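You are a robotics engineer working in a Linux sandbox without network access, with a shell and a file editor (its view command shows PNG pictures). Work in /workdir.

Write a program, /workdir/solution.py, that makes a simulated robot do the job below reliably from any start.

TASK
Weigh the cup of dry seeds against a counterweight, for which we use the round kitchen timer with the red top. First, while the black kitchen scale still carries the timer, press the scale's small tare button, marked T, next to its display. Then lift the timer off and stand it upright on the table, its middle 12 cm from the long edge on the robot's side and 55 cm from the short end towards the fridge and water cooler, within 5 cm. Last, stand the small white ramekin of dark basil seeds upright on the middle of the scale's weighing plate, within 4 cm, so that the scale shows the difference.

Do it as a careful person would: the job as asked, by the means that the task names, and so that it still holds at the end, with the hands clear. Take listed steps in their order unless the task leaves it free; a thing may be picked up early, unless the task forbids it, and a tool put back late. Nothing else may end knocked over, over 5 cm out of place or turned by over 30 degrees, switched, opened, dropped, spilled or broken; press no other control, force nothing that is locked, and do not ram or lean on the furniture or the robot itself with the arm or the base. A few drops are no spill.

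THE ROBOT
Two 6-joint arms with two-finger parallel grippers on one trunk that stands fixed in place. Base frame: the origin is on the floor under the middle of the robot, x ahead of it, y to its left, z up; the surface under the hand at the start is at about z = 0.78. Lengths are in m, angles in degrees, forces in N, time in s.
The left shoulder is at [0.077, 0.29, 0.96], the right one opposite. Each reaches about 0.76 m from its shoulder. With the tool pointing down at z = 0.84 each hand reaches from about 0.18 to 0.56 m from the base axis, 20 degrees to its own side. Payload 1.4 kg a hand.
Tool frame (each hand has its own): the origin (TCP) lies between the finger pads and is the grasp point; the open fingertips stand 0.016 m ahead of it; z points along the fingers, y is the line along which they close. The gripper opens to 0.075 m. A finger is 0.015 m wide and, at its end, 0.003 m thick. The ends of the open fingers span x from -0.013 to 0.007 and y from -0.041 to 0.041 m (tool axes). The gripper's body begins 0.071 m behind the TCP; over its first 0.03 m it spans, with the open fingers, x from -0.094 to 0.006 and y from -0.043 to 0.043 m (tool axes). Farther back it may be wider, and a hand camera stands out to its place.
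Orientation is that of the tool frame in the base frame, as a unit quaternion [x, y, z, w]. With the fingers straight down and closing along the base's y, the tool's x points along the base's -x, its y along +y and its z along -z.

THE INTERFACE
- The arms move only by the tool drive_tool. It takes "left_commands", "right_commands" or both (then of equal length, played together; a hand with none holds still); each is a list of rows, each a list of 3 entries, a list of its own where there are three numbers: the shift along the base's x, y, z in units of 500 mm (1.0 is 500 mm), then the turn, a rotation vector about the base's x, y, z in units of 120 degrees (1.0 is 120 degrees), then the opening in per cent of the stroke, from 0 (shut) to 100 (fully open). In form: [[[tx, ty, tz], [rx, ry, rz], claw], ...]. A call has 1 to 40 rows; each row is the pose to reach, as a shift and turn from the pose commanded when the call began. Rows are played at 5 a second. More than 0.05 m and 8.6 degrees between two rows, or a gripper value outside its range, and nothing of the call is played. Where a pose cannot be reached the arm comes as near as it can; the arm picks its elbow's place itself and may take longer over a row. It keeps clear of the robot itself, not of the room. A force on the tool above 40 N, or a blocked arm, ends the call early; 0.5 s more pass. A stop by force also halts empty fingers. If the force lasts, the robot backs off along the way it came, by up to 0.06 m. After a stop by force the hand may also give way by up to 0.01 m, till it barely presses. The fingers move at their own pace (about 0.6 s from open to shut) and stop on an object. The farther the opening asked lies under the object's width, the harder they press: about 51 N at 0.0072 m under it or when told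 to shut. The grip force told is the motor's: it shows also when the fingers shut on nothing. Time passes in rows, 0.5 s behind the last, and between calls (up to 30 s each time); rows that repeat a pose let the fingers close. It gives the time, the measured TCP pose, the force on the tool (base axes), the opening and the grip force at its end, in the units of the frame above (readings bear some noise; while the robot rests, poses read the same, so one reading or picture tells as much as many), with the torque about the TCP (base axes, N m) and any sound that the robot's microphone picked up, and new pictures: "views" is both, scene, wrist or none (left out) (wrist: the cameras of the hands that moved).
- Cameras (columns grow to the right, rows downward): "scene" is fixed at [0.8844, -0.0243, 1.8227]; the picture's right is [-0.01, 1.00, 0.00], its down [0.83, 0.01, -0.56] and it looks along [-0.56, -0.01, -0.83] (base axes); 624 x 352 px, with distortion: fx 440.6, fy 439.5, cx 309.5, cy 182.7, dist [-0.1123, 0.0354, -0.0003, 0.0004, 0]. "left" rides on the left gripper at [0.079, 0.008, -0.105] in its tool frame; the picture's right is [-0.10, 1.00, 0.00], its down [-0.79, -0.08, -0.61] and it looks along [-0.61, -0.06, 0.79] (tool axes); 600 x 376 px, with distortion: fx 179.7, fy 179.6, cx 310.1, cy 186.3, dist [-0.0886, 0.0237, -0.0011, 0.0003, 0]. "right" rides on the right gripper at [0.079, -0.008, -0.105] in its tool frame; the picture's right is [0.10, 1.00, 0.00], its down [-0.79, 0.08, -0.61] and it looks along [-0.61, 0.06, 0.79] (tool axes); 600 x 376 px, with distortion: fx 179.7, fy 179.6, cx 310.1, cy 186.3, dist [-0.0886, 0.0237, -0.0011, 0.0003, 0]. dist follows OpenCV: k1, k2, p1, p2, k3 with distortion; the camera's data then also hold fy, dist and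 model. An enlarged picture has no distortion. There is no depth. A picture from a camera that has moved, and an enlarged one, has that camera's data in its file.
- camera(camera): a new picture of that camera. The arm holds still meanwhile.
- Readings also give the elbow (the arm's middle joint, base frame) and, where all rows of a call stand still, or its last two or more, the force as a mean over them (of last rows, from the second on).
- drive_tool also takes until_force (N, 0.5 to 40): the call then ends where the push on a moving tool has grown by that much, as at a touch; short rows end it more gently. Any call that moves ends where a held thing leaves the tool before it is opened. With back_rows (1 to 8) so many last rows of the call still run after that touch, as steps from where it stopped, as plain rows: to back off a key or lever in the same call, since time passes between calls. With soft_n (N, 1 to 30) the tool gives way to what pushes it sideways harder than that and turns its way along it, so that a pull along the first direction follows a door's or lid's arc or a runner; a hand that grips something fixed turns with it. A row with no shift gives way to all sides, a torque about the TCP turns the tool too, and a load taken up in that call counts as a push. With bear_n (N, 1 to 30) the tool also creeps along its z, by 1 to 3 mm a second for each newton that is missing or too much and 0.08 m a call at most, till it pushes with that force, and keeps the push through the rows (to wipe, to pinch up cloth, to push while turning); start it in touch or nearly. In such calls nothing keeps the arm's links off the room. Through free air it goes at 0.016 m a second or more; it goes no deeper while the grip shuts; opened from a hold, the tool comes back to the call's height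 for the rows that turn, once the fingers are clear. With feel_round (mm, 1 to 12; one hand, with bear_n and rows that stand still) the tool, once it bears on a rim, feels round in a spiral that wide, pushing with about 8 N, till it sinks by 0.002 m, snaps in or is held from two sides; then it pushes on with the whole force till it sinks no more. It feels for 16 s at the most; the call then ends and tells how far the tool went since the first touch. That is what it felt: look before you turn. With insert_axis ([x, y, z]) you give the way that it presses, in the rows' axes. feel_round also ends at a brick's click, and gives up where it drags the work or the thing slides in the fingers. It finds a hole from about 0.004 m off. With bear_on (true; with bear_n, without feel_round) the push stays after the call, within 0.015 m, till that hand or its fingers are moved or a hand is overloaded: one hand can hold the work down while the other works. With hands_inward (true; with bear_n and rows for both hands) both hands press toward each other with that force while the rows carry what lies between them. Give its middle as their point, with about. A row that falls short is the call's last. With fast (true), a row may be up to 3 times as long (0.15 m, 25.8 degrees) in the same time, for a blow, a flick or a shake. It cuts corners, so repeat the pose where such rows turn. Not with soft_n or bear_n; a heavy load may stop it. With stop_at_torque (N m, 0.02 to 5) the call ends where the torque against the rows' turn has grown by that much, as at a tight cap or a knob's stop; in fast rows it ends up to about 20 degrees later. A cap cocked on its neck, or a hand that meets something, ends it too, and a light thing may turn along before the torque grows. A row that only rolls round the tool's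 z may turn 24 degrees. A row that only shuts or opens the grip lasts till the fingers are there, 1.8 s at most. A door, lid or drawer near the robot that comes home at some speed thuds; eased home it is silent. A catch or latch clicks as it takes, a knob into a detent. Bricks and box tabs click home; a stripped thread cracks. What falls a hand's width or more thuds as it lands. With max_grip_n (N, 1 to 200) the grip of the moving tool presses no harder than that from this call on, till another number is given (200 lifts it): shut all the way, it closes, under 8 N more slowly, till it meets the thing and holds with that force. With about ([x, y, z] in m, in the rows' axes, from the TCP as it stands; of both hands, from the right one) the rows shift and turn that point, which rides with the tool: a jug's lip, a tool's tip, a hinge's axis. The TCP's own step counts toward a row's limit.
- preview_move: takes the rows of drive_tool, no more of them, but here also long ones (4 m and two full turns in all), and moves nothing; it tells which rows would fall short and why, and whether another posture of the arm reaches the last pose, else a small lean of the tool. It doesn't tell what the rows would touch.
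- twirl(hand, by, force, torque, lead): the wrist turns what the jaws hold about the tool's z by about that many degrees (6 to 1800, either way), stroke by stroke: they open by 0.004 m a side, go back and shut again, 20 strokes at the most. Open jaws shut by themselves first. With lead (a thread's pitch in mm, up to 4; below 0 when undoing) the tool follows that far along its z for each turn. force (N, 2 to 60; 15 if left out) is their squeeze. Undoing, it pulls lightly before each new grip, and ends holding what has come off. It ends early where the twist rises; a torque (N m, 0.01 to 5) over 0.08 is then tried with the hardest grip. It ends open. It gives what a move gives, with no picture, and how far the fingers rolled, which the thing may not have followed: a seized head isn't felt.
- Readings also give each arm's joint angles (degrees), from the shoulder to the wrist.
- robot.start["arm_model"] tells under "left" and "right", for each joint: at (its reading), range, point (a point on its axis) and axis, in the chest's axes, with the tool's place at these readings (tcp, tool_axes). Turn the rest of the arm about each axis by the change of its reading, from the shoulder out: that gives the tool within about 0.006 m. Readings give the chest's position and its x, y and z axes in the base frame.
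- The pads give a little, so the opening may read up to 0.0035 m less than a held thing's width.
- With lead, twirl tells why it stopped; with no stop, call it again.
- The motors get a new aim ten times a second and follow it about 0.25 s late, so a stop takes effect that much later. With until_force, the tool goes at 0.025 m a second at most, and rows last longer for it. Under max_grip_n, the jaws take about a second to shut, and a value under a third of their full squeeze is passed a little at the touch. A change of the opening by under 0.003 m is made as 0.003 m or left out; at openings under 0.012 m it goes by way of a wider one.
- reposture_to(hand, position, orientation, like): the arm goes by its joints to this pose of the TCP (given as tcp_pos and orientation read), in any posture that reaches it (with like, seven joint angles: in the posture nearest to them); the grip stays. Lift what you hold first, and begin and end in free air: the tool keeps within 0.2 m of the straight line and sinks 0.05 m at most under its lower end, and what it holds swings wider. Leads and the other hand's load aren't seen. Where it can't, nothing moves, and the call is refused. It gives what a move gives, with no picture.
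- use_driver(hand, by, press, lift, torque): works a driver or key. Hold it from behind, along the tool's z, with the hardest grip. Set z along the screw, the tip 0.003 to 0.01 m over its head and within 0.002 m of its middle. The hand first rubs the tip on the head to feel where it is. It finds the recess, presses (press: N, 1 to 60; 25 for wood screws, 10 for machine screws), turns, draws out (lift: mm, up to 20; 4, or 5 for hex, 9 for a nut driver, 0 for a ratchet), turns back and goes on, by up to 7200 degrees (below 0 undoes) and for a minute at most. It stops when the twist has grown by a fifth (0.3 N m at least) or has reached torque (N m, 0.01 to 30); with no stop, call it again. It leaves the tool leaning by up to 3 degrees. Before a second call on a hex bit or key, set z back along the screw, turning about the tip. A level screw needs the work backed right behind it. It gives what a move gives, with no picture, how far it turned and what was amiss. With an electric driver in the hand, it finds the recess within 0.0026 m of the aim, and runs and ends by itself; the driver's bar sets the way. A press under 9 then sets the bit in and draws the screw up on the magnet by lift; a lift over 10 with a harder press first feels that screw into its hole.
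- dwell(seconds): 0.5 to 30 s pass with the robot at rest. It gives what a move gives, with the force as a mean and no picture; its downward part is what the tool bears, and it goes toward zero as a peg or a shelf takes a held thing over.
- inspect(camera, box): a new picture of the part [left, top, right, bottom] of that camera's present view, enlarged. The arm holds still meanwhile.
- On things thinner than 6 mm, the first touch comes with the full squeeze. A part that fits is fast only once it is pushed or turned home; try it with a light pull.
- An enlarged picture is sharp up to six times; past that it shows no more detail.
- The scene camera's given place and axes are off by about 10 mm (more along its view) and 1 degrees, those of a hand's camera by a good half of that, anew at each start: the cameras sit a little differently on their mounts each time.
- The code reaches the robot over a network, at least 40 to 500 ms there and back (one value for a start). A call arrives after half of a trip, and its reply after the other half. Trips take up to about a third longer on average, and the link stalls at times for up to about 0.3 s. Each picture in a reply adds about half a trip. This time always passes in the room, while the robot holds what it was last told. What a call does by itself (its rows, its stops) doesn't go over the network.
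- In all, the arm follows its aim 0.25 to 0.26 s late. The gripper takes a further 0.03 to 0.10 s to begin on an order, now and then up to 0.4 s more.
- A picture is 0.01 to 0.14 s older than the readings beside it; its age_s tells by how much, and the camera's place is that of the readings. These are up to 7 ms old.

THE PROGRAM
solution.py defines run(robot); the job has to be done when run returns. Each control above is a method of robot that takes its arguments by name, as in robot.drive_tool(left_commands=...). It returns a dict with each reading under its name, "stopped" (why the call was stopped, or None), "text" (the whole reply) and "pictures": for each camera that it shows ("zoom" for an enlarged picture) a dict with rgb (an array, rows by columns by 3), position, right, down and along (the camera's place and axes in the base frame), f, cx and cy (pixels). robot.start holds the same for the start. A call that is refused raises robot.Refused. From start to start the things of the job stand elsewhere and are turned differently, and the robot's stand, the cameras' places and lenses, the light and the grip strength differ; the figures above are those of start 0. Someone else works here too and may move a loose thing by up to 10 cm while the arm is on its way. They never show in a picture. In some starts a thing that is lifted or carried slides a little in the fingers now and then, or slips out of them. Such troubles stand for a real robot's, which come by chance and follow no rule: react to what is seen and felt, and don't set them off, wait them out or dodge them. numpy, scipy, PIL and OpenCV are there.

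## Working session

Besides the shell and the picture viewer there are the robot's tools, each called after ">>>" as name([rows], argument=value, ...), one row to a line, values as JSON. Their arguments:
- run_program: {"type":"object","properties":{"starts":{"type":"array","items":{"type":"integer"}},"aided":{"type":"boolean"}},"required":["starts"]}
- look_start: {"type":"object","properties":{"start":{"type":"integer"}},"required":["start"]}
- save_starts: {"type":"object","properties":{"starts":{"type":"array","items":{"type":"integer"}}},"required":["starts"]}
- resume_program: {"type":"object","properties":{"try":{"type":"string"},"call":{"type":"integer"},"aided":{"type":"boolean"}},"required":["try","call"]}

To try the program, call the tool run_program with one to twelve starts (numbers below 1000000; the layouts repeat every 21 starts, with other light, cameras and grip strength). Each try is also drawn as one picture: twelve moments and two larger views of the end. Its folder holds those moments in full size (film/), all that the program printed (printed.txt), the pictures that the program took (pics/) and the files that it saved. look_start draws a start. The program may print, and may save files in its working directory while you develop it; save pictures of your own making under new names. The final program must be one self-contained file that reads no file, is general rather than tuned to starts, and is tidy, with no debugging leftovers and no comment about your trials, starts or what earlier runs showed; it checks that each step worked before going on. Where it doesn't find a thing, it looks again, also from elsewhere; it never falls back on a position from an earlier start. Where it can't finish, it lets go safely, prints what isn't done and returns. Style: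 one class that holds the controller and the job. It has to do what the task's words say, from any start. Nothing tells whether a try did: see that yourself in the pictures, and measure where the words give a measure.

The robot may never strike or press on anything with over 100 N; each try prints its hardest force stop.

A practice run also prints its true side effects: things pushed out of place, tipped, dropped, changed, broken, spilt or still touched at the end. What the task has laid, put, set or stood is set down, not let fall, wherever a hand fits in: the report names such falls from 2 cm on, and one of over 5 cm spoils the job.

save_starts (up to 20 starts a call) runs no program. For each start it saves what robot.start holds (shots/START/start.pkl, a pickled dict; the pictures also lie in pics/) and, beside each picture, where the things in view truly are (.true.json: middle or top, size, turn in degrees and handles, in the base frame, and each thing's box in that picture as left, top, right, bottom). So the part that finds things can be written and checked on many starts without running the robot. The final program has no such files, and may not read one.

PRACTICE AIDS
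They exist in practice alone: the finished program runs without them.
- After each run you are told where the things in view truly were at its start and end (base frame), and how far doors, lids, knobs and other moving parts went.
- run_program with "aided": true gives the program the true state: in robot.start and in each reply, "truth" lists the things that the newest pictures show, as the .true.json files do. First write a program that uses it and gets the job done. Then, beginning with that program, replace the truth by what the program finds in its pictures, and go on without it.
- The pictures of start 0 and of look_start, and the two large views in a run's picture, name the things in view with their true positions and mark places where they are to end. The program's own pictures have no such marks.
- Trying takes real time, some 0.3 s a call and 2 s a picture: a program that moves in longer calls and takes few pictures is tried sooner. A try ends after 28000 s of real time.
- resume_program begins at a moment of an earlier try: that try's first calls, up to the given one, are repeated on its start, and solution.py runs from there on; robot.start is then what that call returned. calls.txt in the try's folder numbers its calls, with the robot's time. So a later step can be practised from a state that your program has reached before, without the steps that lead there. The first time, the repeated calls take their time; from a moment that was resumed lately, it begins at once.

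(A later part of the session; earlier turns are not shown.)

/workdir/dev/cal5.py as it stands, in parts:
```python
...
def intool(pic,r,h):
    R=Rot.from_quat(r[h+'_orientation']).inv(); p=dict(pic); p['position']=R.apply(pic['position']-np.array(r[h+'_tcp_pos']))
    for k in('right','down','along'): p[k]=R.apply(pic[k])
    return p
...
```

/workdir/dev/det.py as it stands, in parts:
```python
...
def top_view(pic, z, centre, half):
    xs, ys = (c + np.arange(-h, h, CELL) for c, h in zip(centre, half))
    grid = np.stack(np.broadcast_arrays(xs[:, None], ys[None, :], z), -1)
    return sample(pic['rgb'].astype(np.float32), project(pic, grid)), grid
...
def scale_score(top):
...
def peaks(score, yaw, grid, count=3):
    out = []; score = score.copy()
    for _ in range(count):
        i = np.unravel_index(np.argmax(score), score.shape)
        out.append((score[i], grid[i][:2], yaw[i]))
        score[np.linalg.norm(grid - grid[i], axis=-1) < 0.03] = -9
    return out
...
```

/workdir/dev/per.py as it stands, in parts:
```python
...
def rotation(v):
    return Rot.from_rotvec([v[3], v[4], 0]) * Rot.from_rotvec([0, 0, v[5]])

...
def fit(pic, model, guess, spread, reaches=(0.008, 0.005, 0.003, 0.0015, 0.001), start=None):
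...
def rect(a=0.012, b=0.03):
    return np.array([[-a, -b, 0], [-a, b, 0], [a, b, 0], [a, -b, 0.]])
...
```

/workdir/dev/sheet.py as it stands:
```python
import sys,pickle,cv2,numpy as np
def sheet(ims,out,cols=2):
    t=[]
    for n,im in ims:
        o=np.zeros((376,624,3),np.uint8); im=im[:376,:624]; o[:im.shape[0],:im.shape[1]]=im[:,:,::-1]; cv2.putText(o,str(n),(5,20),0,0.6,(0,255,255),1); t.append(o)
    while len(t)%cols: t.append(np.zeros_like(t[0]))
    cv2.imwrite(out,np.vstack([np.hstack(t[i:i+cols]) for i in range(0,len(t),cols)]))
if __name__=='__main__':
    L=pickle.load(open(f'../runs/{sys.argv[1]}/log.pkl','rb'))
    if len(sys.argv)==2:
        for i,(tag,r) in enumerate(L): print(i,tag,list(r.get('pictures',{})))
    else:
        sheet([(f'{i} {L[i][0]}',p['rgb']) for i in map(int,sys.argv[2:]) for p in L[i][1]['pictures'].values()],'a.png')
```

```bash
cd /workdir/dev; cat > surv.py <<'E'
from det import *
from cal5 import intool
import pickle,glob
np.set_printoptions(precision=3,suppress=True,linewidth=200)
def fingers(w):
    c=np.array([[x,w/2+y,z] for z,xs,t in((.0155,(.0055,-.006),.0026),(-0.0086,(.0072,-.0257),.0058)) for x in xs for y in(0,t)])
    return [(c*[1,s,1],'dark') for s in(-1,1)]
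SF=np.array([.006,.006,.006,.012,.012,.012])
def best(pic,model,g,S,d,start=None,**k):
    s=g if start is None else start
    return max([fit(pic,model,g,S,start=s+[dx,dy,0,0,0,0],**k) for dx in (-d,0,d) for dy in (-d,0,d)],key=lambda r:r[1])
def corrected(pic,r,h,m):
    R=Rot.from_quat(r[h+'_orientation']); t=intool(pic,r,h); M=rotation(m).inv(); p=dict(pic)
    p['position']=R.apply(M.apply(t['position']-m[:3]))+np.array(r[h+'_tcp_pos'])
    for k in('right','down','along'): p[k]=R.apply(M.apply(t[k]))
    return p
def reframe(pic,v,c):
    R=rotation(v).inv(); p=dict(pic); p['position']=R.apply(pic['position']-v[:3])+c
    for k in('right','down','along'): p[k]=R.apply(pic[k])
    return p
ims=[]; out=[]
for run in sorted(glob.glob('../runs/004_*')):
    L=pickle.load(open(run+'/log.pkl','rb')); T={t['name']:t for t in L[0][1]['truth']}
    b=np.array(T['kitchen scale tare button']['centre'])+[0,0.055,-0.001]
    r=L[4][1]; m=best(intool(r['pictures']['left'],r,'left'),fingers(r['left_width']),np.zeros(6),SF,.006,reaches=(.006,.003,.0015,.001))
    wide=corrected(r['pictures']['left'],r,'left',m[0]); z=corrected(L[5][1]['pictures']['zoom'],r,'left',m[0])
    top,grid=top_view(wide,.798,b[:2],(.1,.1)); P=peaks(*scale_score(top),grid)[0]
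    g=np.r_[P[1],.798,0,0,P[2]]
    v,q,md,e=best(z,[(rect(),'light')],g,np.array([.04,.04,.025,.05,.05,.2]),.006)
    lv=reframe(wide,v,b)
    print(run,'mount q %.2f'%m[1],'q',q,'d',((v[:3]-b)*1000).round(1),np.degrees(v[3:]).round(1),'cam err',((lv['position']-wide['position'])*1000).round(1))
    out.append((run,lv,b,wide))
    top,grid=top_view(lv,.78,(b[0]+.1,b[1]+.35),(.25,.6)); im=np.nan_to_num(top).astype(np.uint8).copy()
    cv2.drawMarker(im,(int((.6-.35+.74)/CELL),int((.25-.1-.044)/CELL)),(0,255,0),0,10)
    ims.append(im)
pickle.dump(out,open('surv.pkl','wb'))
h=min(i.shape[0] for i in ims); w=min(i.shape[1] for i in ims); ims=[i[:h,:w] for i in ims]
cv2.imwrite('a.png',np.vstack([np.hstack(ims[i:i+2]) for i in range(0,8,2)])[:,:,::-1])
E
python3 surv.py
```

```text
../runs/004_start1 mount q 0.67 q 1.0 d [-16.1  17.4 -14.8] [ 3.2 -1.8 -2.9] cam err [ 5.9 -6.  -3.1]
../runs/004_start11 mount q 0.66 q 1.0 d [ 15.2  16.9 -11.5] [1.8 1.3 3.1] cam err [ 2.   4.3 -7.3]
../runs/004_start13 mount q 0.67 q 1.0 d [-7.5 -1.1  5.1] [-0.3  0.9 -0.6] cam err [-2.  -1.7 -4.3]
../runs/004_start16 mount q 0.66 q 1.0 d [-4.6  7.3 -4.9] [ 1.1  0.4 -0.3] cam err [ 0.2 -1.6 -5. ]
../runs/004_start2 mount q 0.67 q 1.0 d [ -2.1  21.3 -16.6] [ 2.6 -1.5 -0.8] cam err [ 4.  -7.5 -3.5]
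../runs/004_start6 mount q 0.65 q 1.0 d [ 4.3 14.5 -6.8] [ 1.7 -0.2  0.6] cam err [ 1.5 -3.4 -6.3]
../runs/004_start7 mount q 0.66 q 1.0 d [9.1 6.4 6.9] [-0.1 -0.5  1.1] cam err [ 2.1 -4.3 -4.6]
../runs/004_start9 mount q 0.67 q 1.0 d [-19.8   1.   12.3] [-0.9 -1.  -3.1] cam err [  0.9 -10.7  -3.6]
```

View /workdir/dev/a.png

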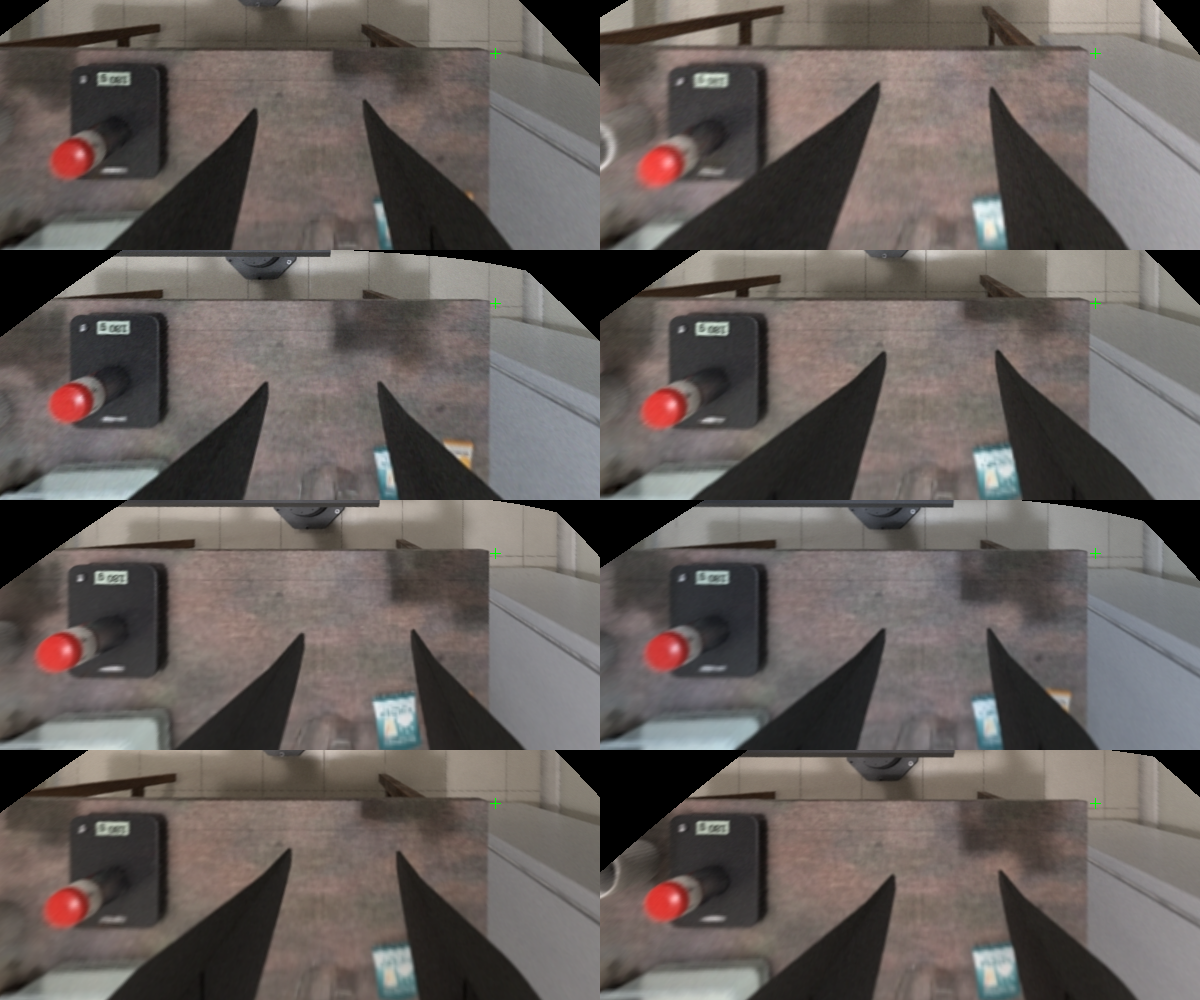

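```bash
cd /workdir/dev; python3 -c "import matplotlib; print(matplotlib.__version__)"; cat > edge1.py <<'E'
from det import *
import pickle
D=pickle.load(open('surv.pkl','rb'))
W=600;H=130
canvas=np.full((H*8,W*2,3),255,np.uint8)
for k,(run,lv,b,wide) in enumerate(D):
    for j in range(2):
        if j==0:
            top,grid=top_view(lv,.78,(b[0]-.03,b[1]+.38),(.15,.28))
        else:
            top,grid=top_view(lv,.78,(b[0]+.06,b[1]+.6),(.08,.35)); top=top.transpose(1,0,2)
        L=np.log(top+8); f=np.stack([L[...,0]-L[...,1],L[...,2]-L[...,1],L.mean(-1)],-1)
        prof=np.nanmedian(f,1); g=np.nanmedian(np.abs(f[2:,:,2]-f[:-2,:,2]),1)
        for y,c in(((prof[:,0]-np.nanmedian(prof[:,0]))*500,(0,0,255)),((prof[:,1]-np.nanmedian(prof[:,1]))*300,(255,0,0)),(g*200-50,(0,0,0))):
            y=np.nan_to_num(y); pts=np.c_[np.linspace(0,W-1,len(y))+j*W,k*H+H/2-np.clip(y,-H/2,H/2)].astype(np.int32); cv2.polylines(canvas,[pts],False,c,1)
        cv2.putText(canvas,run[-7:],(j*W+5,k*H+15),0,.5,(0,0,0))
cv2.imwrite('a.png',canvas)
E
python3 edge1.py 2>&1 | grep -v Warn
```

```text
  prof=np.nanmedian(f,1); g=np.nanmedian(np.abs(f[2:,:,2]-f[:-2,:,2]),1)Traceback (most recent call last):
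  File "<string>", line 1, in <module>
    import matplotlib; print(matplotlib.__version__)
    ^^^^^^^^^^^^^^^^^
ModuleNotFoundError: No module named 'matplotlib'
```

View /workdir/dev/a.png

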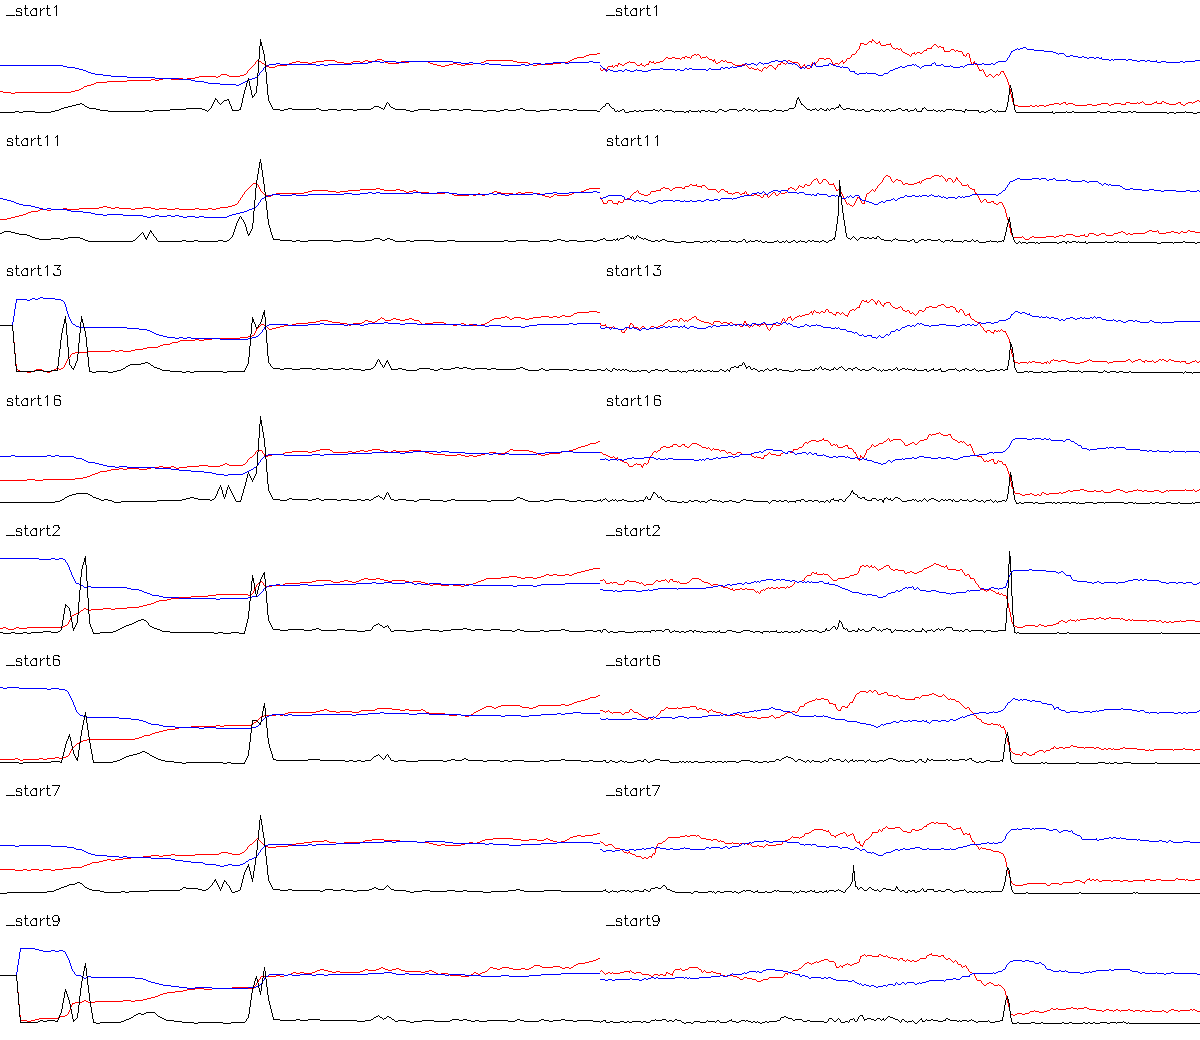

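```bash
cd /workdir; cat > dev/job.py <<'E'
"""Tare the kitchen scale under the timer, stand the timer on the table, put the ramekin on the scale.

Things are picked out in top views of the camera pictures and then measured by fitting their
outlines to enlarged pictures. A pose is [x, y, z, tilt about x, tilt about y, yaw] in m and rad.
"""
import cv2
import numpy as np
from scipy.optimize import least_squares
from scipy.spatial.transform import Rotation

HANDS = ("left", "right")
UP = np.array([0.0, 0.0, 1.0])
FINGERS_DOWN = Rotation.from_matrix(np.diag([-1.0, 1.0, -1.0]))
TABLE_Z = 0.78
WORK_MIDDLE, WORK_HALF = (0.45, 0.0), (0.3, 0.55)
CELL = 0.002                                    # size of a top view's pixel

GOAL_FROM_EDGE, GOAL_FROM_END = 0.12, 0.55

# The scale's frame: origin in the middle of the display, x towards the plate.
SCALE_HEIGHT = 0.018
SCALE_LOW, SCALE_HIGH = np.array([-0.024, -0.085]), np.array([0.196, 0.085])
DISPLAY_HALF = (0.012, 0.03)
BUTTON = np.array([0.0, -0.055, 0.003])
PLATE_MIDDLE = np.array([0.104, 0.0, 0.0])

# Points in the tool's frame.
TIP = np.array([0.004, 0.0, 0.0155])
PAD = np.array([-0.005, 0.0, 0.0])

LOOKOUTS = {"left": np.array([0.28, 0.42, 1.02]), "right": np.array([0.28, -0.42, 1.02])}
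TRAVEL_Z = 0.915                                # the fingertips pass over the timer on the scale
WRIST_REACH = 0.495
CARRY_CLEARANCE = 0.016


# ---------------------------------------------------------------- geometry

def tilt_of(pose):
    return Rotation.from_rotvec([pose[3], pose[4], 0.0])


def rotation_of(pose):
    return tilt_of(pose) * Rotation.from_rotvec([0.0, 0.0, pose[5]])


def placed(pose, points):
    return rotation_of(pose).apply(points) + pose[:3]


def lathe(profile):
    """Points of a round body, from (radius, height) pairs."""
    angles = np.linspace(0, 2 * np.pi, 90, endpoint=False)
    return np.vstack([np.column_stack([r * np.cos(angles), r * np.sin(angles), np.full(90, z)])
                      for r, z in profile])


def project(pic, points):
    """Pixels at which a picture shows the points."""
    axes = Rotation.from_matrix(np.column_stack([pic["right"], pic["down"], pic["along"]]))
    local = (np.asarray(points, float) - pic["position"]) @ axes.as_matrix()
    depth = np.maximum(local[..., 2], 1e-3)
    x, y = local[..., 0] / depth, local[..., 1] / depth
    k1, k2, p1, p2, k3 = pic.get("dist", np.zeros(5))
    r2 = np.minimum(x * x + y * y, 9.0)
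    gain = 1 + r2 * (k1 + r2 * (k2 + r2 * k3))
    u = x * gain + 2 * p1 * x * y + p2 * (r2 + 2 * x * x)
    v = y * gain + p1 * (r2 + 2 * y * y) + 2 * p2 * x * y
    return np.stack([pic["cx"] + pic["f"] * u, pic["cy"] + pic.get("fy", pic["f"]) * v], -1)


def in_frame(pic, rotation, origin):
    """The same picture, with its camera given in another frame."""
    back = rotation.inv()
    axes = {key: back.apply(pic[key]) for key in ("right", "down", "along")}
    return {**pic, **axes, "position": back.apply(pic["position"] - origin)}


def sample(image, pixels):
    """Image values at a grid of pixels; NaN outside the image."""
    pixels = np.clip(pixels, -1e4, 1e4).astype(np.float32)
    return cv2.remap(image.astype(np.float32), pixels[..., 0], pixels[..., 1], cv2.INTER_LINEAR,
                     borderMode=cv2.BORDER_CONSTANT, borderValue=(np.nan,) * 3)


def top_view(pic, z, middle, half, cell=CELL):
    """The picture as seen from above at height z (rows along x), and each pixel's place."""
    xs, ys = (m + np.arange(-h, h, cell) for m, h in zip(middle, half))
    places = np.stack(np.broadcast_arrays(xs[:, None], ys[None, :], z), -1)
    return sample(pic["rgb"], project(pic, places)), places


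# ---------------------------------------------------------------- picking things out

def beside(image, offsets):
    """For each (x, y) offset, the top view's value that far from every pixel."""
    return np.array([cv2.warpAffine(image, np.float32([[1, 0, -y / CELL], [0, 1, -x / CELL]]),
                                    image.shape[::-1], borderValue=np.nan) for x, y in offsets])


def ring(radius, count):
    angles = np.linspace(0, 2 * np.pi, count, endpoint=False)
    return radius * np.column_stack([np.cos(angles), np.sin(angles)])


def lightness(top, blur):
    return cv2.GaussianBlur(np.log(top.mean(-1) + 15), (0, 0), blur / CELL)


def timer_score(top):
    """High in the middle of a pure red disc."""
    r, g, b = np.moveaxis(top, -1, 0)
    red = cv2.GaussianBlur((r - g - 2 * np.maximum(g - b, 0)) / (r + 30), (0, 0), 1.5)
    red = np.maximum(np.nan_to_num(red), 0)
    inside, outside = (np.nan_to_num(beside(red, ring(r, 16))).mean(0) for r in (0.022, 0.04))
    return inside - outside, np.zeros(red.shape)


def ramekin_score(top):
    """High in the middle of a thin white ring."""
    light = lightness(top, 0.0012)
    scores = []
    for size in (0.94, 1.0, 1.06):
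        inner, rim, outer = (beside(light, ring(size * r, 24)) for r in (0.034, 0.0425, 0.05))
        contrast = np.clip(rim - inner, -0.3, 0.4) + np.clip(rim - outer, -0.3, 0.3)
        scores.append(np.nan_to_num(contrast).mean(0))
    return np.max(scores, 0), np.zeros(light.shape)


def scale_score(top):
    """High on a light rectangle in a dark frame with a dark plate next to it; also its yaw."""
    light = lightness(top, 0.002)
    display = [(x, y) for x in (-0.0085, 0.0085) for y in (-0.024, 0, 0.024)]
    frame = [(x, y) for x in (-0.018, 0.018) for y in (-0.02, 0.02)] + [(0, -0.038), (0, 0.038)]
    plate = [(x, y) for x in (0.05, 0.11, 0.17) for y in (-0.065, 0.065)]
    yaws = np.radians(np.arange(-180, 180, 10))
    scores = []
    for yaw in yaws:
        turn = np.array([[np.cos(yaw), np.sin(yaw)], [-np.sin(yaw), np.cos(yaw)]])
        lit = np.sort(beside(light, display @ turn), 0)[1]
        framed = lit - np.sort(beside(light, frame @ turn), 0)[-2]
        on_plate = np.nan_to_num(lit - beside(light, plate @ turn), nan=0.5).mean(0)
        scores.append(np.nan_to_num(framed) + 0.5 * on_plate)
    return np.max(scores, 0), yaws[np.argmax(scores, 0)]


# An outline is the convex hull of its points, with the colour that is stronger inside it.
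# "mark" is the height of what the score looks for; "fit" the share of the outline that must match.
THINGS = {
    "scale": {
        "outlines": [(np.array([[x, y, 0.0] for x in (-1, 1) for y in (-1, 1)]) * [*DISPLAY_HALF, 0], "light")],
        "score": scale_score, "least": 0.6, "fit": 0.7, "z": TABLE_Z + SCALE_HEIGHT, "mark": 0.0,
        "radius": 0.06, "round": False},
    "timer": {
        "outlines": [(lathe([(0.0197 + 0.0113 * np.cos(a), 0.0515 + 0.0094 * np.sin(a))
                             for a in np.linspace(0, np.pi / 2, 8)]), "red")],
        "score": timer_score, "least": 0.12, "fit": 0.6, "z": TABLE_Z + SCALE_HEIGHT / 2, "mark": 0.056,
        "radius": 0.031, "round": True, "opening": 100, "held": (0.054, 0.068)},
    "ramekin": {
        "outlines": [(lathe([(0.0421, 0.002), (0.0445, 0.0447), (0.0435, 0.0458)]), "light"),
                     (lathe([(0.0402, 0.0453)]), "dark")],
        "score": ramekin_score, "least": 0.25, "fit": 0.65, "z": TABLE_Z + SCALE_HEIGHT / 2, "mark": 0.046,
        "radius": 0.045, "round": True, "opening": 40, "held": (0.0012, 0.016)},
}


def candidates(pic, thing, middle, half):
    """Rough poses of the likeliest places of a thing in a picture, the best first."""
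    top, places = top_view(pic, thing["z"] + thing["mark"], middle, half)
    score, yaw = thing["score"](top)
    for _ in range(3):
        best = np.unravel_index(np.argmax(score), score.shape)
        if score[best] < thing["least"]:
            return
        yield np.array([*places[best][:2], thing["z"], 0.0, 0.0, yaw[best]])
        score[np.linalg.norm(places - places[best], axis=-1) < 0.04] = 0


# ---------------------------------------------------------------- measuring things

def colour_image(rgb, colour):
    rgb = rgb.astype(np.float32)
    if colour == "red":
        image = rgb[..., 0] - rgb[..., 1:].max(-1)
    else:
        image = rgb.mean(-1) * (1 if colour == "light" else -1)
    return cv2.GaussianBlur(image, (0, 0), 1.0)


def trace_outline(pic, image, pose, body, reach, count=72):
    """Points of a body's outline, their normals in the picture and the edge pixels found near them."""
    pixels = project(pic, placed(pose, body)).astype(np.float32)
    hull = cv2.convexHull(pixels, returnPoints=False)[:, 0]
    hull = np.append(hull, hull[0])
    sides = np.diff(pixels[hull], axis=0).astype(float)
    way = np.r_[0, np.cumsum(np.linalg.norm(sides, axis=1))]
    stations = (np.arange(count) + 0.5) * way[-1] / count
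    points = np.column_stack([np.interp(stations, way, body[hull, k]) for k in range(3)])
    normals = sides[np.searchsorted(way, stations) - 1][:, ::-1] * [1, -1]
    normals /= np.linalg.norm(normals, axis=1, keepdims=True)

    pixels = project(pic, placed(pose, points))
    steps = np.arange(-reach - 1, reach + 1.01, 0.5)
    values = sample(image, pixels[:, None] + steps[:, None] * normals[:, None])
    fall, steps = np.nan_to_num(values[:, :-2] - values[:, 2:]), steps[1:-1]
    best = np.argmax(fall * (1 - 0.5 * (steps / reach) ** 2), axis=1)
    weights = np.maximum(fall, 0) ** 4 * (np.abs(steps - steps[best, None]) < 1.01) + 1e-9
    edges = pixels + ((weights * steps).sum(1) / weights.sum(1))[:, None] * normals
    clear = fall[np.arange(count), best] > 3
    return points[clear], normals[clear], edges[clear], np.full(count, 1 / count)[clear]


def fit_outlines(pic, outlines, guess, spread):
    """The pose near the guess that lays the outlines on the picture's edges, and the share that match."""
    images = [colour_image(pic["rgb"], colour) for _, colour in outlines]
    per_metre = pic["f"] / ((guess[:3] - pic["position"]) @ pic["along"])
    noise = max(0.5, 0.0003 * per_metre)

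    def settle(pose):
        for reach in (0.007, 0.004, 0.002, 0.001, 0.001):
            reach = max(2, round(reach * per_metre))
            traced = [trace_outline(pic, image, pose, body, reach) for (body, _), image in zip(outlines, images)]
            points, normals, edges, shares = (np.concatenate(part) for part in zip(*traced))
            if len(points) < 12:
                return pose, 0.0

            def miss(trial):
                return ((project(pic, placed(trial, points)) - edges) * normals).sum(1)

            def cost(trial):
                off = miss(trial) / max(noise, reach / 4)
                return np.r_[0.7 * np.sign(off) * np.sqrt(np.log1p(off * off)), (trial - guess) / spread]

            pose = least_squares(cost, pose, x_scale=spread, max_nfev=12).x
        return pose, shares[np.abs(miss(pose)) < 2 * noise].sum() / len(outlines)

    best = settle(guess)
    for shift in ring(0.007, 6):
        if best[1] > 0.9:
            break
        best = max(best, settle(guess + [*shift, 0, 0, 0, 0]), key=lambda result: result[1])
    return best


def finger_outlines(width):
    """The ends of both fingers in the tool's frame."""
    sections = ((0.0155, (0.0055, -0.006), 0.0026), (-0.0086, (0.0072, -0.0257), 0.0058))
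    finger = np.array([[x, width / 2 + y, z] for z, xs, thick in sections for x in xs for y in (0, thick)])
    return [(finger * [1, side, 1], "dark") for side in (-1, 1)]


def shows_mark(pic, middle):
    """Whether a light letter stands on a dark ground at this place of the scale's frame."""
    patch = top_view(pic, middle[2], middle[:2], (0.008, 0.008), 0.0004)[0].mean(-1)
    return bool(np.isfinite(patch).all() and np.percentile(patch, 96) > 1.3 * np.percentile(patch, 35))


def reads_zero(pic):
    """Whether the display, in a picture given in the scale's frame, shows a lone 0 before its unit."""
    half = np.array(DISPLAY_HALF) - 0.001
    grey = top_view(pic, 0.0, (0, 0), half, 0.0002)[0].mean(-1)[::-1, ::-1]
    if not np.isfinite(grey).all():
        return False
    grey = cv2.GaussianBlur(grey, (0, 0), 1.0)
    ink = grey < 0.65 * cv2.morphologyEx(grey, cv2.MORPH_CLOSE, np.ones((25, 25), np.uint8))
    _, labels, stats, _ = cv2.connectedComponentsWithStats(ink.astype(np.uint8))
    glyphs = sorted((k for k in range(1, len(stats)) if stats[k, cv2.CC_STAT_AREA] > 80),
                    key=lambda k: stats[k, cv2.CC_STAT_LEFT])
    if len(glyphs) != 2:
        return False
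    _, _, gaps, _ = cv2.connectedComponentsWithStats(np.pad(labels != glyphs[0], 1, constant_values=True)
                                                     .astype(np.uint8), connectivity=4)
    return bool((gaps[2:, cv2.CC_STAT_HEIGHT] > 0.55 * stats[glyphs[0], cv2.CC_STAT_HEIGHT]).any())


def table_strip(pic, origin, angle, across, along):
    """Log colours of the table's plane on a grid that is turned by the angle about the origin."""
    ahead, left = np.array([np.cos(angle), np.sin(angle), 0]), np.array([-np.sin(angle), np.cos(angle), 0])
    places = origin + across[:, None, None] * ahead + along[None, :, None] * left
    return np.log(sample(pic["rgb"], project(pic, places)) + 8)


def middle_values(values, axis):
    """Medians along an axis; NaN where most of the values are out of the picture."""
    seen = np.isfinite(values).sum(axis, keepdims=True)
    medians = np.take_along_axis(np.sort(values, axis), seen // 2 % values.shape[axis], axis)
    return np.where(seen > values.shape[axis] / 2, medians, np.nan).squeeze(axis)


def timer_goal(pic, facing):
    """The timer's place in the scale's frame, from the table's near edge and left end, or None.

    facing is the direction of the robot's x in that frame.
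    """
    origin = (PLATE_MIDDLE * 0.8) - SCALE_HEIGHT * UP
    across = np.arange(-0.09, -0.4, -CELL)
    angles = facing + np.radians(np.arange(-12, 12.1, 0.25))
    strips = np.array([table_strip(pic, origin, a, across, np.arange(0.12, 0.56, 0.006)) for a in angles])
    sharp = np.nan_to_num(middle_values(np.abs(strips[:, 2:] - strips[:, :-2]).mean(-1), 2))
    strong = sharp.max(0) > max(0.5 * sharp.max(), 4 * np.median(sharp[sharp > 0]) if sharp.any() else 1)
    if not strong.any():
        return None
    near = sharp[:, np.argmax(strong):np.argmax(strong) + 20]
    angle, step = np.unravel_index(np.argmax(near), near.shape)
    angle, edge = angles[angle], across[np.argmax(strong) + step + 1]

    along = np.arange(0.15, 1.1, CELL)
    strip = table_strip(pic, origin, angle, edge + np.arange(0.015, 0.1, CELL), along)
    sharp = middle_values(np.abs(strip[:, 2:] - strip[:, :-2]).mean(-1), 0)
    hue = middle_values(strip[..., [0, 2]] - strip[..., [1]], 0)[1:-1]
    window = np.r_[np.full(10, 0.1), np.zeros(3), np.full(10, -0.1)]
    change = np.hypot(*(np.convolve(np.pad(hue[:, k], 11, constant_values=np.nan), window, "valid")
                        for k in (0, 1)))
    best = np.argmax(np.nan_to_num(sharp * change ** 2))
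    if not (change[best] > 0.06 and sharp[best] > 0.05):
        return None
    spot = [edge + GOAL_FROM_EDGE, along[best + 1] - GOAL_FROM_END, 0.0]
    return origin + Rotation.from_rotvec(angle * UP).apply(spot)


# ---------------------------------------------------------------- the job

class WeighingJob:
    """Drives both arms through the three steps, checking each with the cameras."""

    def __init__(self, robot):
        self.robot = robot
        self.readings = robot.start
        self.opening = dict.fromkeys(HANDS, 100)
        self.mounts = {}        # each hand camera's error, as a pose of the fingers in the tool's frame
        self.lean = dict.fromkeys(HANDS, Rotation.identity())   # how far each hand looks tilted
        self.poses = {}         # where each thing was last seen, in the base frame
        self.load = None        # the hand that holds a thing, and its height where that stands

    # ------------------------------------------------------------ moving

    def position(self, hand):
        return np.array(self.readings[f"{hand}_tcp_pos"])

    def orientation(self, hand):
        return Rotation.from_quat(self.readings[f"{hand}_orientation"])

    def play(self, hand, shifts, turns, **options):
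        """Play rows of shifts and rotation vectors; returns why they were stopped, or None."""
        rows = [[(shift / 0.5).tolist(), (np.degrees(turn) / 120).tolist(), self.opening[hand]]
                for shift, turn in zip(shifts, turns)]
        self.readings = self.robot.drive_tool(**{f"{hand}_commands": rows}, **options)
        return self.readings["stopped"]

    def drive(self, hand, position, orientation, step=0.03, **options):
        """One straight move with a soft start and end; returns why it was stopped, or None."""
        shift = position - self.position(hand)
        turn = (orientation * self.orientation(hand).inv()).as_rotvec()
        count = max(np.linalg.norm(shift) / step, np.degrees(np.linalg.norm(turn)) / 5)
        count = int(np.clip(np.ceil(count), 2, 40))
        shares = (1 - np.cos(np.pi * np.arange(1, count + 1) / count))[:, None] / 2
        return self.play(hand, shares * shift, shares * turn, **options)

    def move(self, hand, position, orientation, tolerance=0.002, step=0.03):
        """Go to a pose through free air and take up what the soft joints leave."""
        for _ in range(4):
            if (np.linalg.norm(position - self.position(hand)) < tolerance
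                    and (orientation * self.orientation(hand).inv()).magnitude() < 10 * tolerance):
                return
            stopped = self.drive(hand, position, orientation, step)
            if stopped:
                raise RuntimeError(f"the {hand} hand was stopped: {stopped}")

    def grip(self, hand, opening):
        if opening != self.opening[hand]:
            self.opening[hand] = opening
            self.play(hand, np.zeros((3, 3)), np.zeros((3, 3)))

    def rise(self, hand):
        position = self.position(hand)
        if position[2] < TRAVEL_Z - 0.015:
            self.move(hand, np.r_[position[:2], TRAVEL_Z], self.orientation(hand), 0.012, 0.015)

    def park(self, hand):
        self.rise(hand)
        self.move(hand, LOOKOUTS[hand], FINGERS_DOWN, 0.015)

    def shoulder(self, hand):
        """The arm's upright axis, at the height of its shoulder."""
        joint = self.robot.start["arm_model"][hand]["point"][0]
        return np.array(self.robot.start["chest position"]) + [joint[0], joint[1], 0.0]

    def stance(self, hand, spot, slant):
        """Fingers down, slanted away from the shoulder and closing across the arm."""
        out = spot[:2] - self.shoulder(hand)[:2]
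        return Rotation.from_euler("ZY", [np.arctan2(out[1], out[0]), -np.radians(slant)]) * FINGERS_DOWN

    def slant_for(self, hand, spots):
        """The least slant of the fingers at which the arm reaches over all the spots."""
        arm = self.robot.start["arm_model"][hand]
        wrist = np.array(arm["tool_axes"]) @ (np.array(arm["point"][4]) - arm["tcp"])
        for slant in range(25, 41):
            reach = max(np.linalg.norm(np.r_[spot[:2], TRAVEL_Z] + self.stance(hand, spot, slant).apply(wrist)
                                       - self.shoulder(hand)) for spot in spots)
            if reach < WRIST_REACH + 0.02:
                break
        return slant

    def nearer_hand(self, spots):
        """The hand with the shorter reach to the spots; the other one gets out of its way."""
        hand, other = sorted(HANDS, key=lambda h: max(np.linalg.norm(s[:2] - self.shoulder(h)[:2]) for s in spots))
        self.park(other)
        return hand

    # ------------------------------------------------------------ seeing

    def mounted(self, camera, pic):
        """A picture with its hand camera placed where the fingers show it to be."""
        if camera not in self.mounts:
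            return pic
        tool, origin = self.orientation(camera), self.position(camera)
        error = tool * rotation_of(self.mounts[camera]) * tool.inv()
        return in_frame(pic, error, origin + tool.apply(self.mounts[camera][:3]) - error.apply(origin))

    def picture(self, camera):
        return self.mounted(camera, self.robot.camera(camera=camera)["pictures"][camera])

    def enlarge(self, camera, wide, points):
        """An enlarged picture of the part of a wide one that shows the points."""
        pixels, size = project(wide, points), np.array(wide["rgb"].shape[1::-1])
        low = np.clip(pixels.min(0), 0, size - 40)
        high = np.clip(pixels.max(0), low + 40, size)
        reply = self.robot.inspect(camera=camera, box=[int(v) for v in (*low, *high)])
        return self.mounted(camera, reply["pictures"]["zoom"])

    def calibrate(self, hand):
        """Measure how a hand's camera sits, by the open fingers that it shows."""
        for shift in ([0, 0, 0], [0.05, 0.06, -0.04], [-0.04, -0.06, -0.02]):
            self.move(hand, LOOKOUTS[hand] + shift, FINGERS_DOWN, 0.015)
            tool, origin = self.orientation(hand), self.position(hand)
            span = tool.apply([[x, y, 0.01] for x in (-0.035, 0.025) for y in (-0.06, 0.06)]) + origin
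            pic = in_frame(self.enlarge(hand, self.picture(hand), span), tool, origin)
            mount, share = fit_outlines(pic, finger_outlines(self.readings[f"{hand}_width"]),
                                        np.zeros(6), np.repeat([0.006, 0.012], 3))
            if share > 0.52:
                self.mounts[hand] = mount
                return
        raise RuntimeError(f"the {hand} camera doesn't show its fingers")

    def sight(self, camera, name, near=None, wide=None):
        """A thing's pose as one camera sees it and the enlarged picture of it, or None."""
        thing = THINGS[name]
        wide = wide or self.picture(camera)
        area = (WORK_MIDDLE, WORK_HALF) if near is None else (near[:2], (0.2, 0.2))
        slack = 0.02 if camera == "scene" else 0.05
        for guess in candidates(wide, thing, *area):
            span = lathe([(thing["radius"] + 0.02, z) for z in (0.0, thing["mark"])])
            close = self.enlarge(camera, wide, placed(guess, span))
            spread = np.array([0.03, 0.03, 0.02, slack, slack, 1e-4 if thing["round"] else 0.2])
            pose, share = fit_outlines(close, thing["outlines"], guess, spread)
            if share < thing["fit"] or tilt_of(pose).magnitude() > 0.25:
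                continue
            if name != "scale" or shows_mark(in_frame(close, rotation_of(pose), pose[:3]), BUTTON):
                return pose, close
        return None

    def remember(self, camera, name, pose):
        """Keep a sighting. The thing stands level, so its seeming tilt is the camera's own."""
        pivot = self.position(camera) if camera in HANDS else pose[:3]
        self.poses[name] = np.r_[pivot + tilt_of(pose).inv().apply(pose[:3] - pivot), 0.0, 0.0, pose[5]]
        return self.poses[name]

    def views(self, cameras):
        """Cameras to look through, one after the other; then the hands from other places."""
        yield from cameras
        for hand in HANDS:
            if hand not in self.mounts:
                return
            for shift in ([0, 0, 0], [0.04, 0.12, -0.03], [0.04, -0.14, -0.03], [-0.05, 0, 0]):
                self.rise(hand)
                self.move(hand, LOOKOUTS[hand] + shift, FINGERS_DOWN, 0.015)
                yield hand
            self.park(hand)
        yield "scene"

    def find(self, name, cameras=("scene",)):
        """Search the table for a thing."""
        for camera in self.views(cameras):
            seen = self.sight(camera, name)
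            if seen:
                return self.remember(camera, name, seen[0])
        raise RuntimeError(f"the {name} isn't to be seen standing upright")

    def on_scale(self, spot, margin=0.0):
        local = rotation_of(self.poses["scale"]).inv().apply(spot[:3] - self.poses["scale"][:3])[:2]
        return bool(np.linalg.norm(local - np.clip(local, SCALE_LOW, SCALE_HIGH)) <= margin)

    # ------------------------------------------------------------ reaching for things

    def aim(self, hand, name, slant):
        """The hand's pose that puts its tips on the button, or its pads on the thing."""
        pose = self.poses[name]
        if name == "scale":
            spot, contact = placed(pose, BUTTON), TIP
        elif name == "timer":
            spot, contact = pose[:3] + 0.029 * UP, PAD
        else:
            outward = self.stance(hand, pose, slant).apply([0, 1 if hand == "left" else -1, 0])
            spot, contact = pose[:3] + 0.0423 * outward + 0.04 * UP, PAD
        stance = self.stance(hand, spot, slant)
        return spot - stance.apply(contact), self.lean[hand] * stance

    def home_in(self, hand, name, slant, heights):
        """Come down over a thing through these heights, looking at each; ends lined up at the last."""
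        level, misses = -1, 0
        for _ in range(14):
            target, orientation = self.aim(hand, name, slant)
            if np.linalg.norm((target - self.position(hand))[:2]) > 0.02:
                level = -1
                self.rise(hand)
            height = heights[level] if level >= 0 else TRAVEL_Z - target[2]
            self.move(hand, target + height * UP, orientation, 0.0015 if level >= 0 else 0.008)
            seen = self.sight(hand, name, near=self.poses[name])
            if not seen:
                misses += 1
                level = -1
                self.rise(hand)
                if misses > 1:
                    self.move(hand, self.position(hand) - 0.05 * orientation.apply([-1, 0, 0]) * [1, 1, 0],
                              orientation, 0.01)
                    self.find(name, (hand, "scene"))
                continue
            self.remember(hand, name, seen[0])
            self.lean[hand] = tilt_of(seen[0])
            off = self.aim(hand, name, slant)[0] + height * UP - self.position(hand)
            if level < len(heights) - 1:
                level += np.linalg.norm(off[:2]) < (0.02 if level < 0 else 0.008)
            elif np.linalg.norm(off[:2]) < 0.0025:
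                return
        raise RuntimeError(f"the hand couldn't be lined up with the {name}")

    def holds(self, hand, name):
        low, high = THINGS[name]["held"]
        return low < self.readings[f"{hand}_width"] < high

    def pick(self, hand, name, slant):
        """Take hold of a thing where it stands."""
        self.grip(hand, THINGS[name]["opening"])
        self.home_in(hand, name, slant, [0.062] if name == "timer" else [0.034])
        target, orientation = self.aim(hand, name, slant)
        self.drive(hand, target, orientation, 0.008, until_force=12)
        seen = self.sight(hand, name, near=self.poses[name])
        if seen:
            self.remember(hand, name, seen[0])
            target, orientation = self.aim(hand, name, slant)
        off = target - self.position(hand)
        if np.linalg.norm(off) > 0.012:
            raise RuntimeError(f"the fingers didn't get round the {name}")
        self.move(hand, target, orientation, 0.003)
        self.grip(hand, 0)
        if not self.holds(hand, name):
            raise RuntimeError(f"the fingers shut without the {name}")
        self.load = hand

    def carry(self, hand, name, slant, goal):
        """Carry the held thing low over the table and scale, and stand it at the goal."""
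        start, grasp, stance = self.poses[name][:3], self.position(hand), self.orientation(hand)
        bearings = [np.arctan2(*(p - self.shoulder(hand))[1::-1]) for p in (start, goal)]
        floor = SCALE_HEIGHT * self.on_scale(start)

        def held_at(share, height):
            turn = Rotation.from_rotvec(share * (bearings[1] - bearings[0]) * UP)
            spot = np.r_[(start + share * (goal - start))[:2], start[2] - floor + height]
            return spot + turn.apply(grasp - start), turn * stance

        shares = np.linspace(0, 1, 41)
        over = np.array([self.on_scale(start + s * (goal - start), THINGS[name]["radius"] + 0.025) for s in shares])
        legs = [(0.0, over[0])]
        for k in np.flatnonzero(over[1:] != over[:-1]):
            legs += [(shares[k + over[k]], over[k]), (shares[k + over[k]], over[k + 1])]
        for share, high in legs + [(1.0, over[-1])]:
            self.move(hand, *held_at(share, CARRY_CLEARANCE + SCALE_HEIGHT * high), 0.004, 0.012)
            if not self.holds(hand, name):
                raise RuntimeError(f"the {name} slipped out of the fingers")
        self.touch_down(hand, *held_at(1.0, SCALE_HEIGHT * self.on_scale(goal)))

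    def touch_down(self, hand, position, orientation):
        """Lower the held thing till it rests, about at this pose of the hand."""
        for _ in range(3):
            self.drive(hand, position - 0.014 * UP, orientation, 0.004, until_force=6)
            if self.position(hand)[2] < position[2] + 0.005:
                return

    def let_go(self, hand, name):
        self.grip(hand, THINGS[name]["opening"])
        self.load = None
        self.rise(hand)

    def bring(self, name, goal, tolerance):
        """Stand a thing at the goal, taking it up again if it slips or ends off."""
        trouble = None
        for _ in range(6):
            spots = [self.poses[name], goal]
            hand = self.nearer_hand(spots)
            slant = self.slant_for(hand, spots)
            try:
                self.pick(hand, name, slant)
                self.carry(hand, name, slant, goal)
            except RuntimeError as error:
                trouble = error
                print(f"Trying again: {error}.")
                if self.load and self.holds(hand, name):
                    self.touch_down(hand, self.position(hand) - 0.03 * UP, self.orientation(hand))
            self.let_go(hand, name)
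            if np.linalg.norm((self.find(name, (hand, "scene"))[:3] - goal)[:2]) < tolerance:
                return
        raise RuntimeError(trouble or f"the {name} doesn't come to stand at its place")

    # ------------------------------------------------------------ the steps

    def prepare(self):
        for name in THINGS:
            seen = self.sight("scene", name, wide=self.robot.start["pictures"]["scene"])
            if seen:
                self.remember("scene", name, seen[0])
        for hand in HANDS:
            self.calibrate(hand)
        for name in THINGS:
            if name not in self.poses:
                self.find(name)

    def shows_zero(self, camera):
        seen = self.sight(camera, "scale", near=self.poses["scale"])
        return bool(seen) and reads_zero(in_frame(seen[1], rotation_of(seen[0]), seen[0][:3]))

    def tare(self):
        """Press the T button with shut fingertips till the display shows zero."""
        button = placed(self.poses["scale"], BUTTON)
        hand = self.nearer_hand([button])
        slant = self.slant_for(hand, [button])
        self.grip(hand, 0)
        for force in (8, 13, 19, 28):
            self.home_in(hand, "scale", slant, [0.035, 0.01])
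            target, orientation = self.aim(hand, "scale", slant)
            self.drive(hand, target - (0.01 + 0.0015 * force) * UP, orientation, 0.003, until_force=force)
            self.move(hand, target + 0.04 * UP, orientation, 0.01)
            if self.shows_zero(hand):
                return
            self.rise(hand)
            if self.shows_zero(hand) or self.shows_zero("scene"):
                return
        raise RuntimeError("the display doesn't go to zero")

    def measure_goal(self):
        """The timer's place in the base frame. The table is measured from the scale's display."""
        for camera in self.views(()):
            wide = self.picture(camera)
            seen = self.sight(camera, "scale", near=self.poses["scale"], wide=wide)
            if seen:
                goal = timer_goal(in_frame(wide, rotation_of(seen[0]), seen[0][:3]), -seen[0][5])
                if goal is not None:
                    return placed(self.poses["scale"], goal)
        raise RuntimeError("the table's edges aren't to be seen")

    def run(self):
        self.prepare()
        self.tare()
        self.bring("timer", self.measure_goal(), 0.02)
        self.bring("ramekin", placed(self.poses["scale"], PLATE_MIDDLE), 0.02)
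        for hand in HANDS:
            self.park(hand)


def run(robot):
    WeighingJob(robot).run()
E
cat > dev/footer.py <<'E'


# ---- practice logging
import pickle as _pickle, traceback as _tb
_run = run
class _Log:
    def __init__(s, r): s.r = r; s.start = r.start; s.Refused = r.Refused; s.log = [('start', {}, r.start)]; s.lines = []
    def __getattr__(s, n):
        def f(**k):
            rep = getattr(s.r, n)(**k); s.log.append((n, k, rep))
            who = '<'.join(x.name for x in _tb.extract_stack()[-2:-7:-1] if x.name not in ('play', 'run', 'drive'))
            if n == 'drive_tool':
                h = 'left' if 'left_commands' in k else 'right'; rows = k[h + '_commands']
                tr = ' '.join('%s%s t%s' % (t['name'][-5:], t['centre'], t.get('tilt')) for t in rep.get('truth', []) if t['name'] in ('kitchen timer', 'ramekin'))
                extra = [l for l in rep['text'].split('\n') if 'reach' in l or 'sound' in l or 'heard' in l or 'stopped' in l]
                s.lines.append('%d t%.1f %s %s d%s p%s F%s w%.4f g%.0f %s %s %s' % (len(s.log) - 1, rep['time'], who, h[0], (np.array(rows[-1][0]) * 500).round(1).tolist(), rep[h + '_tcp_pos'], rep[h + '_wrist_force'], rep[h + '_width'], rep[h + '_grasp_force'], rep['stopped'] or '', extra or '', tr))
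            else: s.lines.append('%d %s %s %s' % (len(s.log) - 1, n, k.get('camera'), who))
            return rep
        return f
def run(robot):
    r = _Log(robot); g = globals(); fo = g['fit_outlines']; tg = g['timer_goal']; rz = g['reads_zero']; sm = g['shows_mark']
    def fit(pic, o, guess, spread):
        v, q = fo(pic, o, guess, spread); r.lines.append('     fit %s %s q%.2f guess %s' % (v[:3].round(4).tolist(), np.degrees(v[3:]).round(1).tolist(), q, guess[:2].round(3).tolist())); return v, q
    def wrap(f):
        def w(*a):
            x = f(*a); r.lines.append('     %s %s' % (f.__name__, x)); return x
        return w
    g.update(fit_outlines=fit, timer_goal=wrap(tg), reads_zero=wrap(rz), shows_mark=wrap(sm))
    try: _run(r)
    finally:
        g.update(fit_outlines=fo, timer_goal=tg, reads_zero=rz, shows_mark=sm)
        open('trace.txt', 'w').write('\n'.join(r.lines) + '\n'); _pickle.dump(r.log, open('log.pkl', 'wb'))
E
cat dev/job.py dev/footer.py > solution.py
cd dev; cat > t_goal.py <<'E'
import pickle,time,numpy as np, job
from scipy.spatial.transform import Rotation
for run,lv,b,wide in pickle.load(open('surv.pkl','rb')):
    t=time.time(); g=job.timer_goal(job.in_frame(lv,Rotation.identity(),b),0.03)
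    print(run,None if g is None else ((g-[0.076,0.19,-0.018])*1000).round(1),round(time.time()-t,2))
E
python3 t_goal.py; python3 -c "
import pickle,numpy as np
s=pickle.load(open('../shots/3/start.pkl','rb'))
for h in('left','right'):
    a=s['arm_model'][h]; d=np.array(a['point'][4])-a['tcp']; print(np.array(a['tool_axes'])@d, np.array(a['tool_axes']).T@d,a['point'][0])"
```

```text
../runs/004_start1 None 0.12
../runs/004_start11 [ -6.7 -14.    0. ] 0.09
../runs/004_start13 None 0.09
../runs/004_start16 None 0.09
../runs/004_start2 None 0.09
../runs/004_start6 None 0.09
../runs/004_start7 None 0.09
../runs/004_start9 None 0.09
[-4.3980820e-02 -7.7510000e-05 -2.4031196e-01] [-4.0612290e-02 -8.1740000e-05 -2.4090416e-01] [0.06, 0.3, -0.0409]
[-0.0438453   0.00064135 -0.2402885 ] [-0.04355694  0.00064135 -0.24034094] [0.06, -0.3, -0.0409]
```

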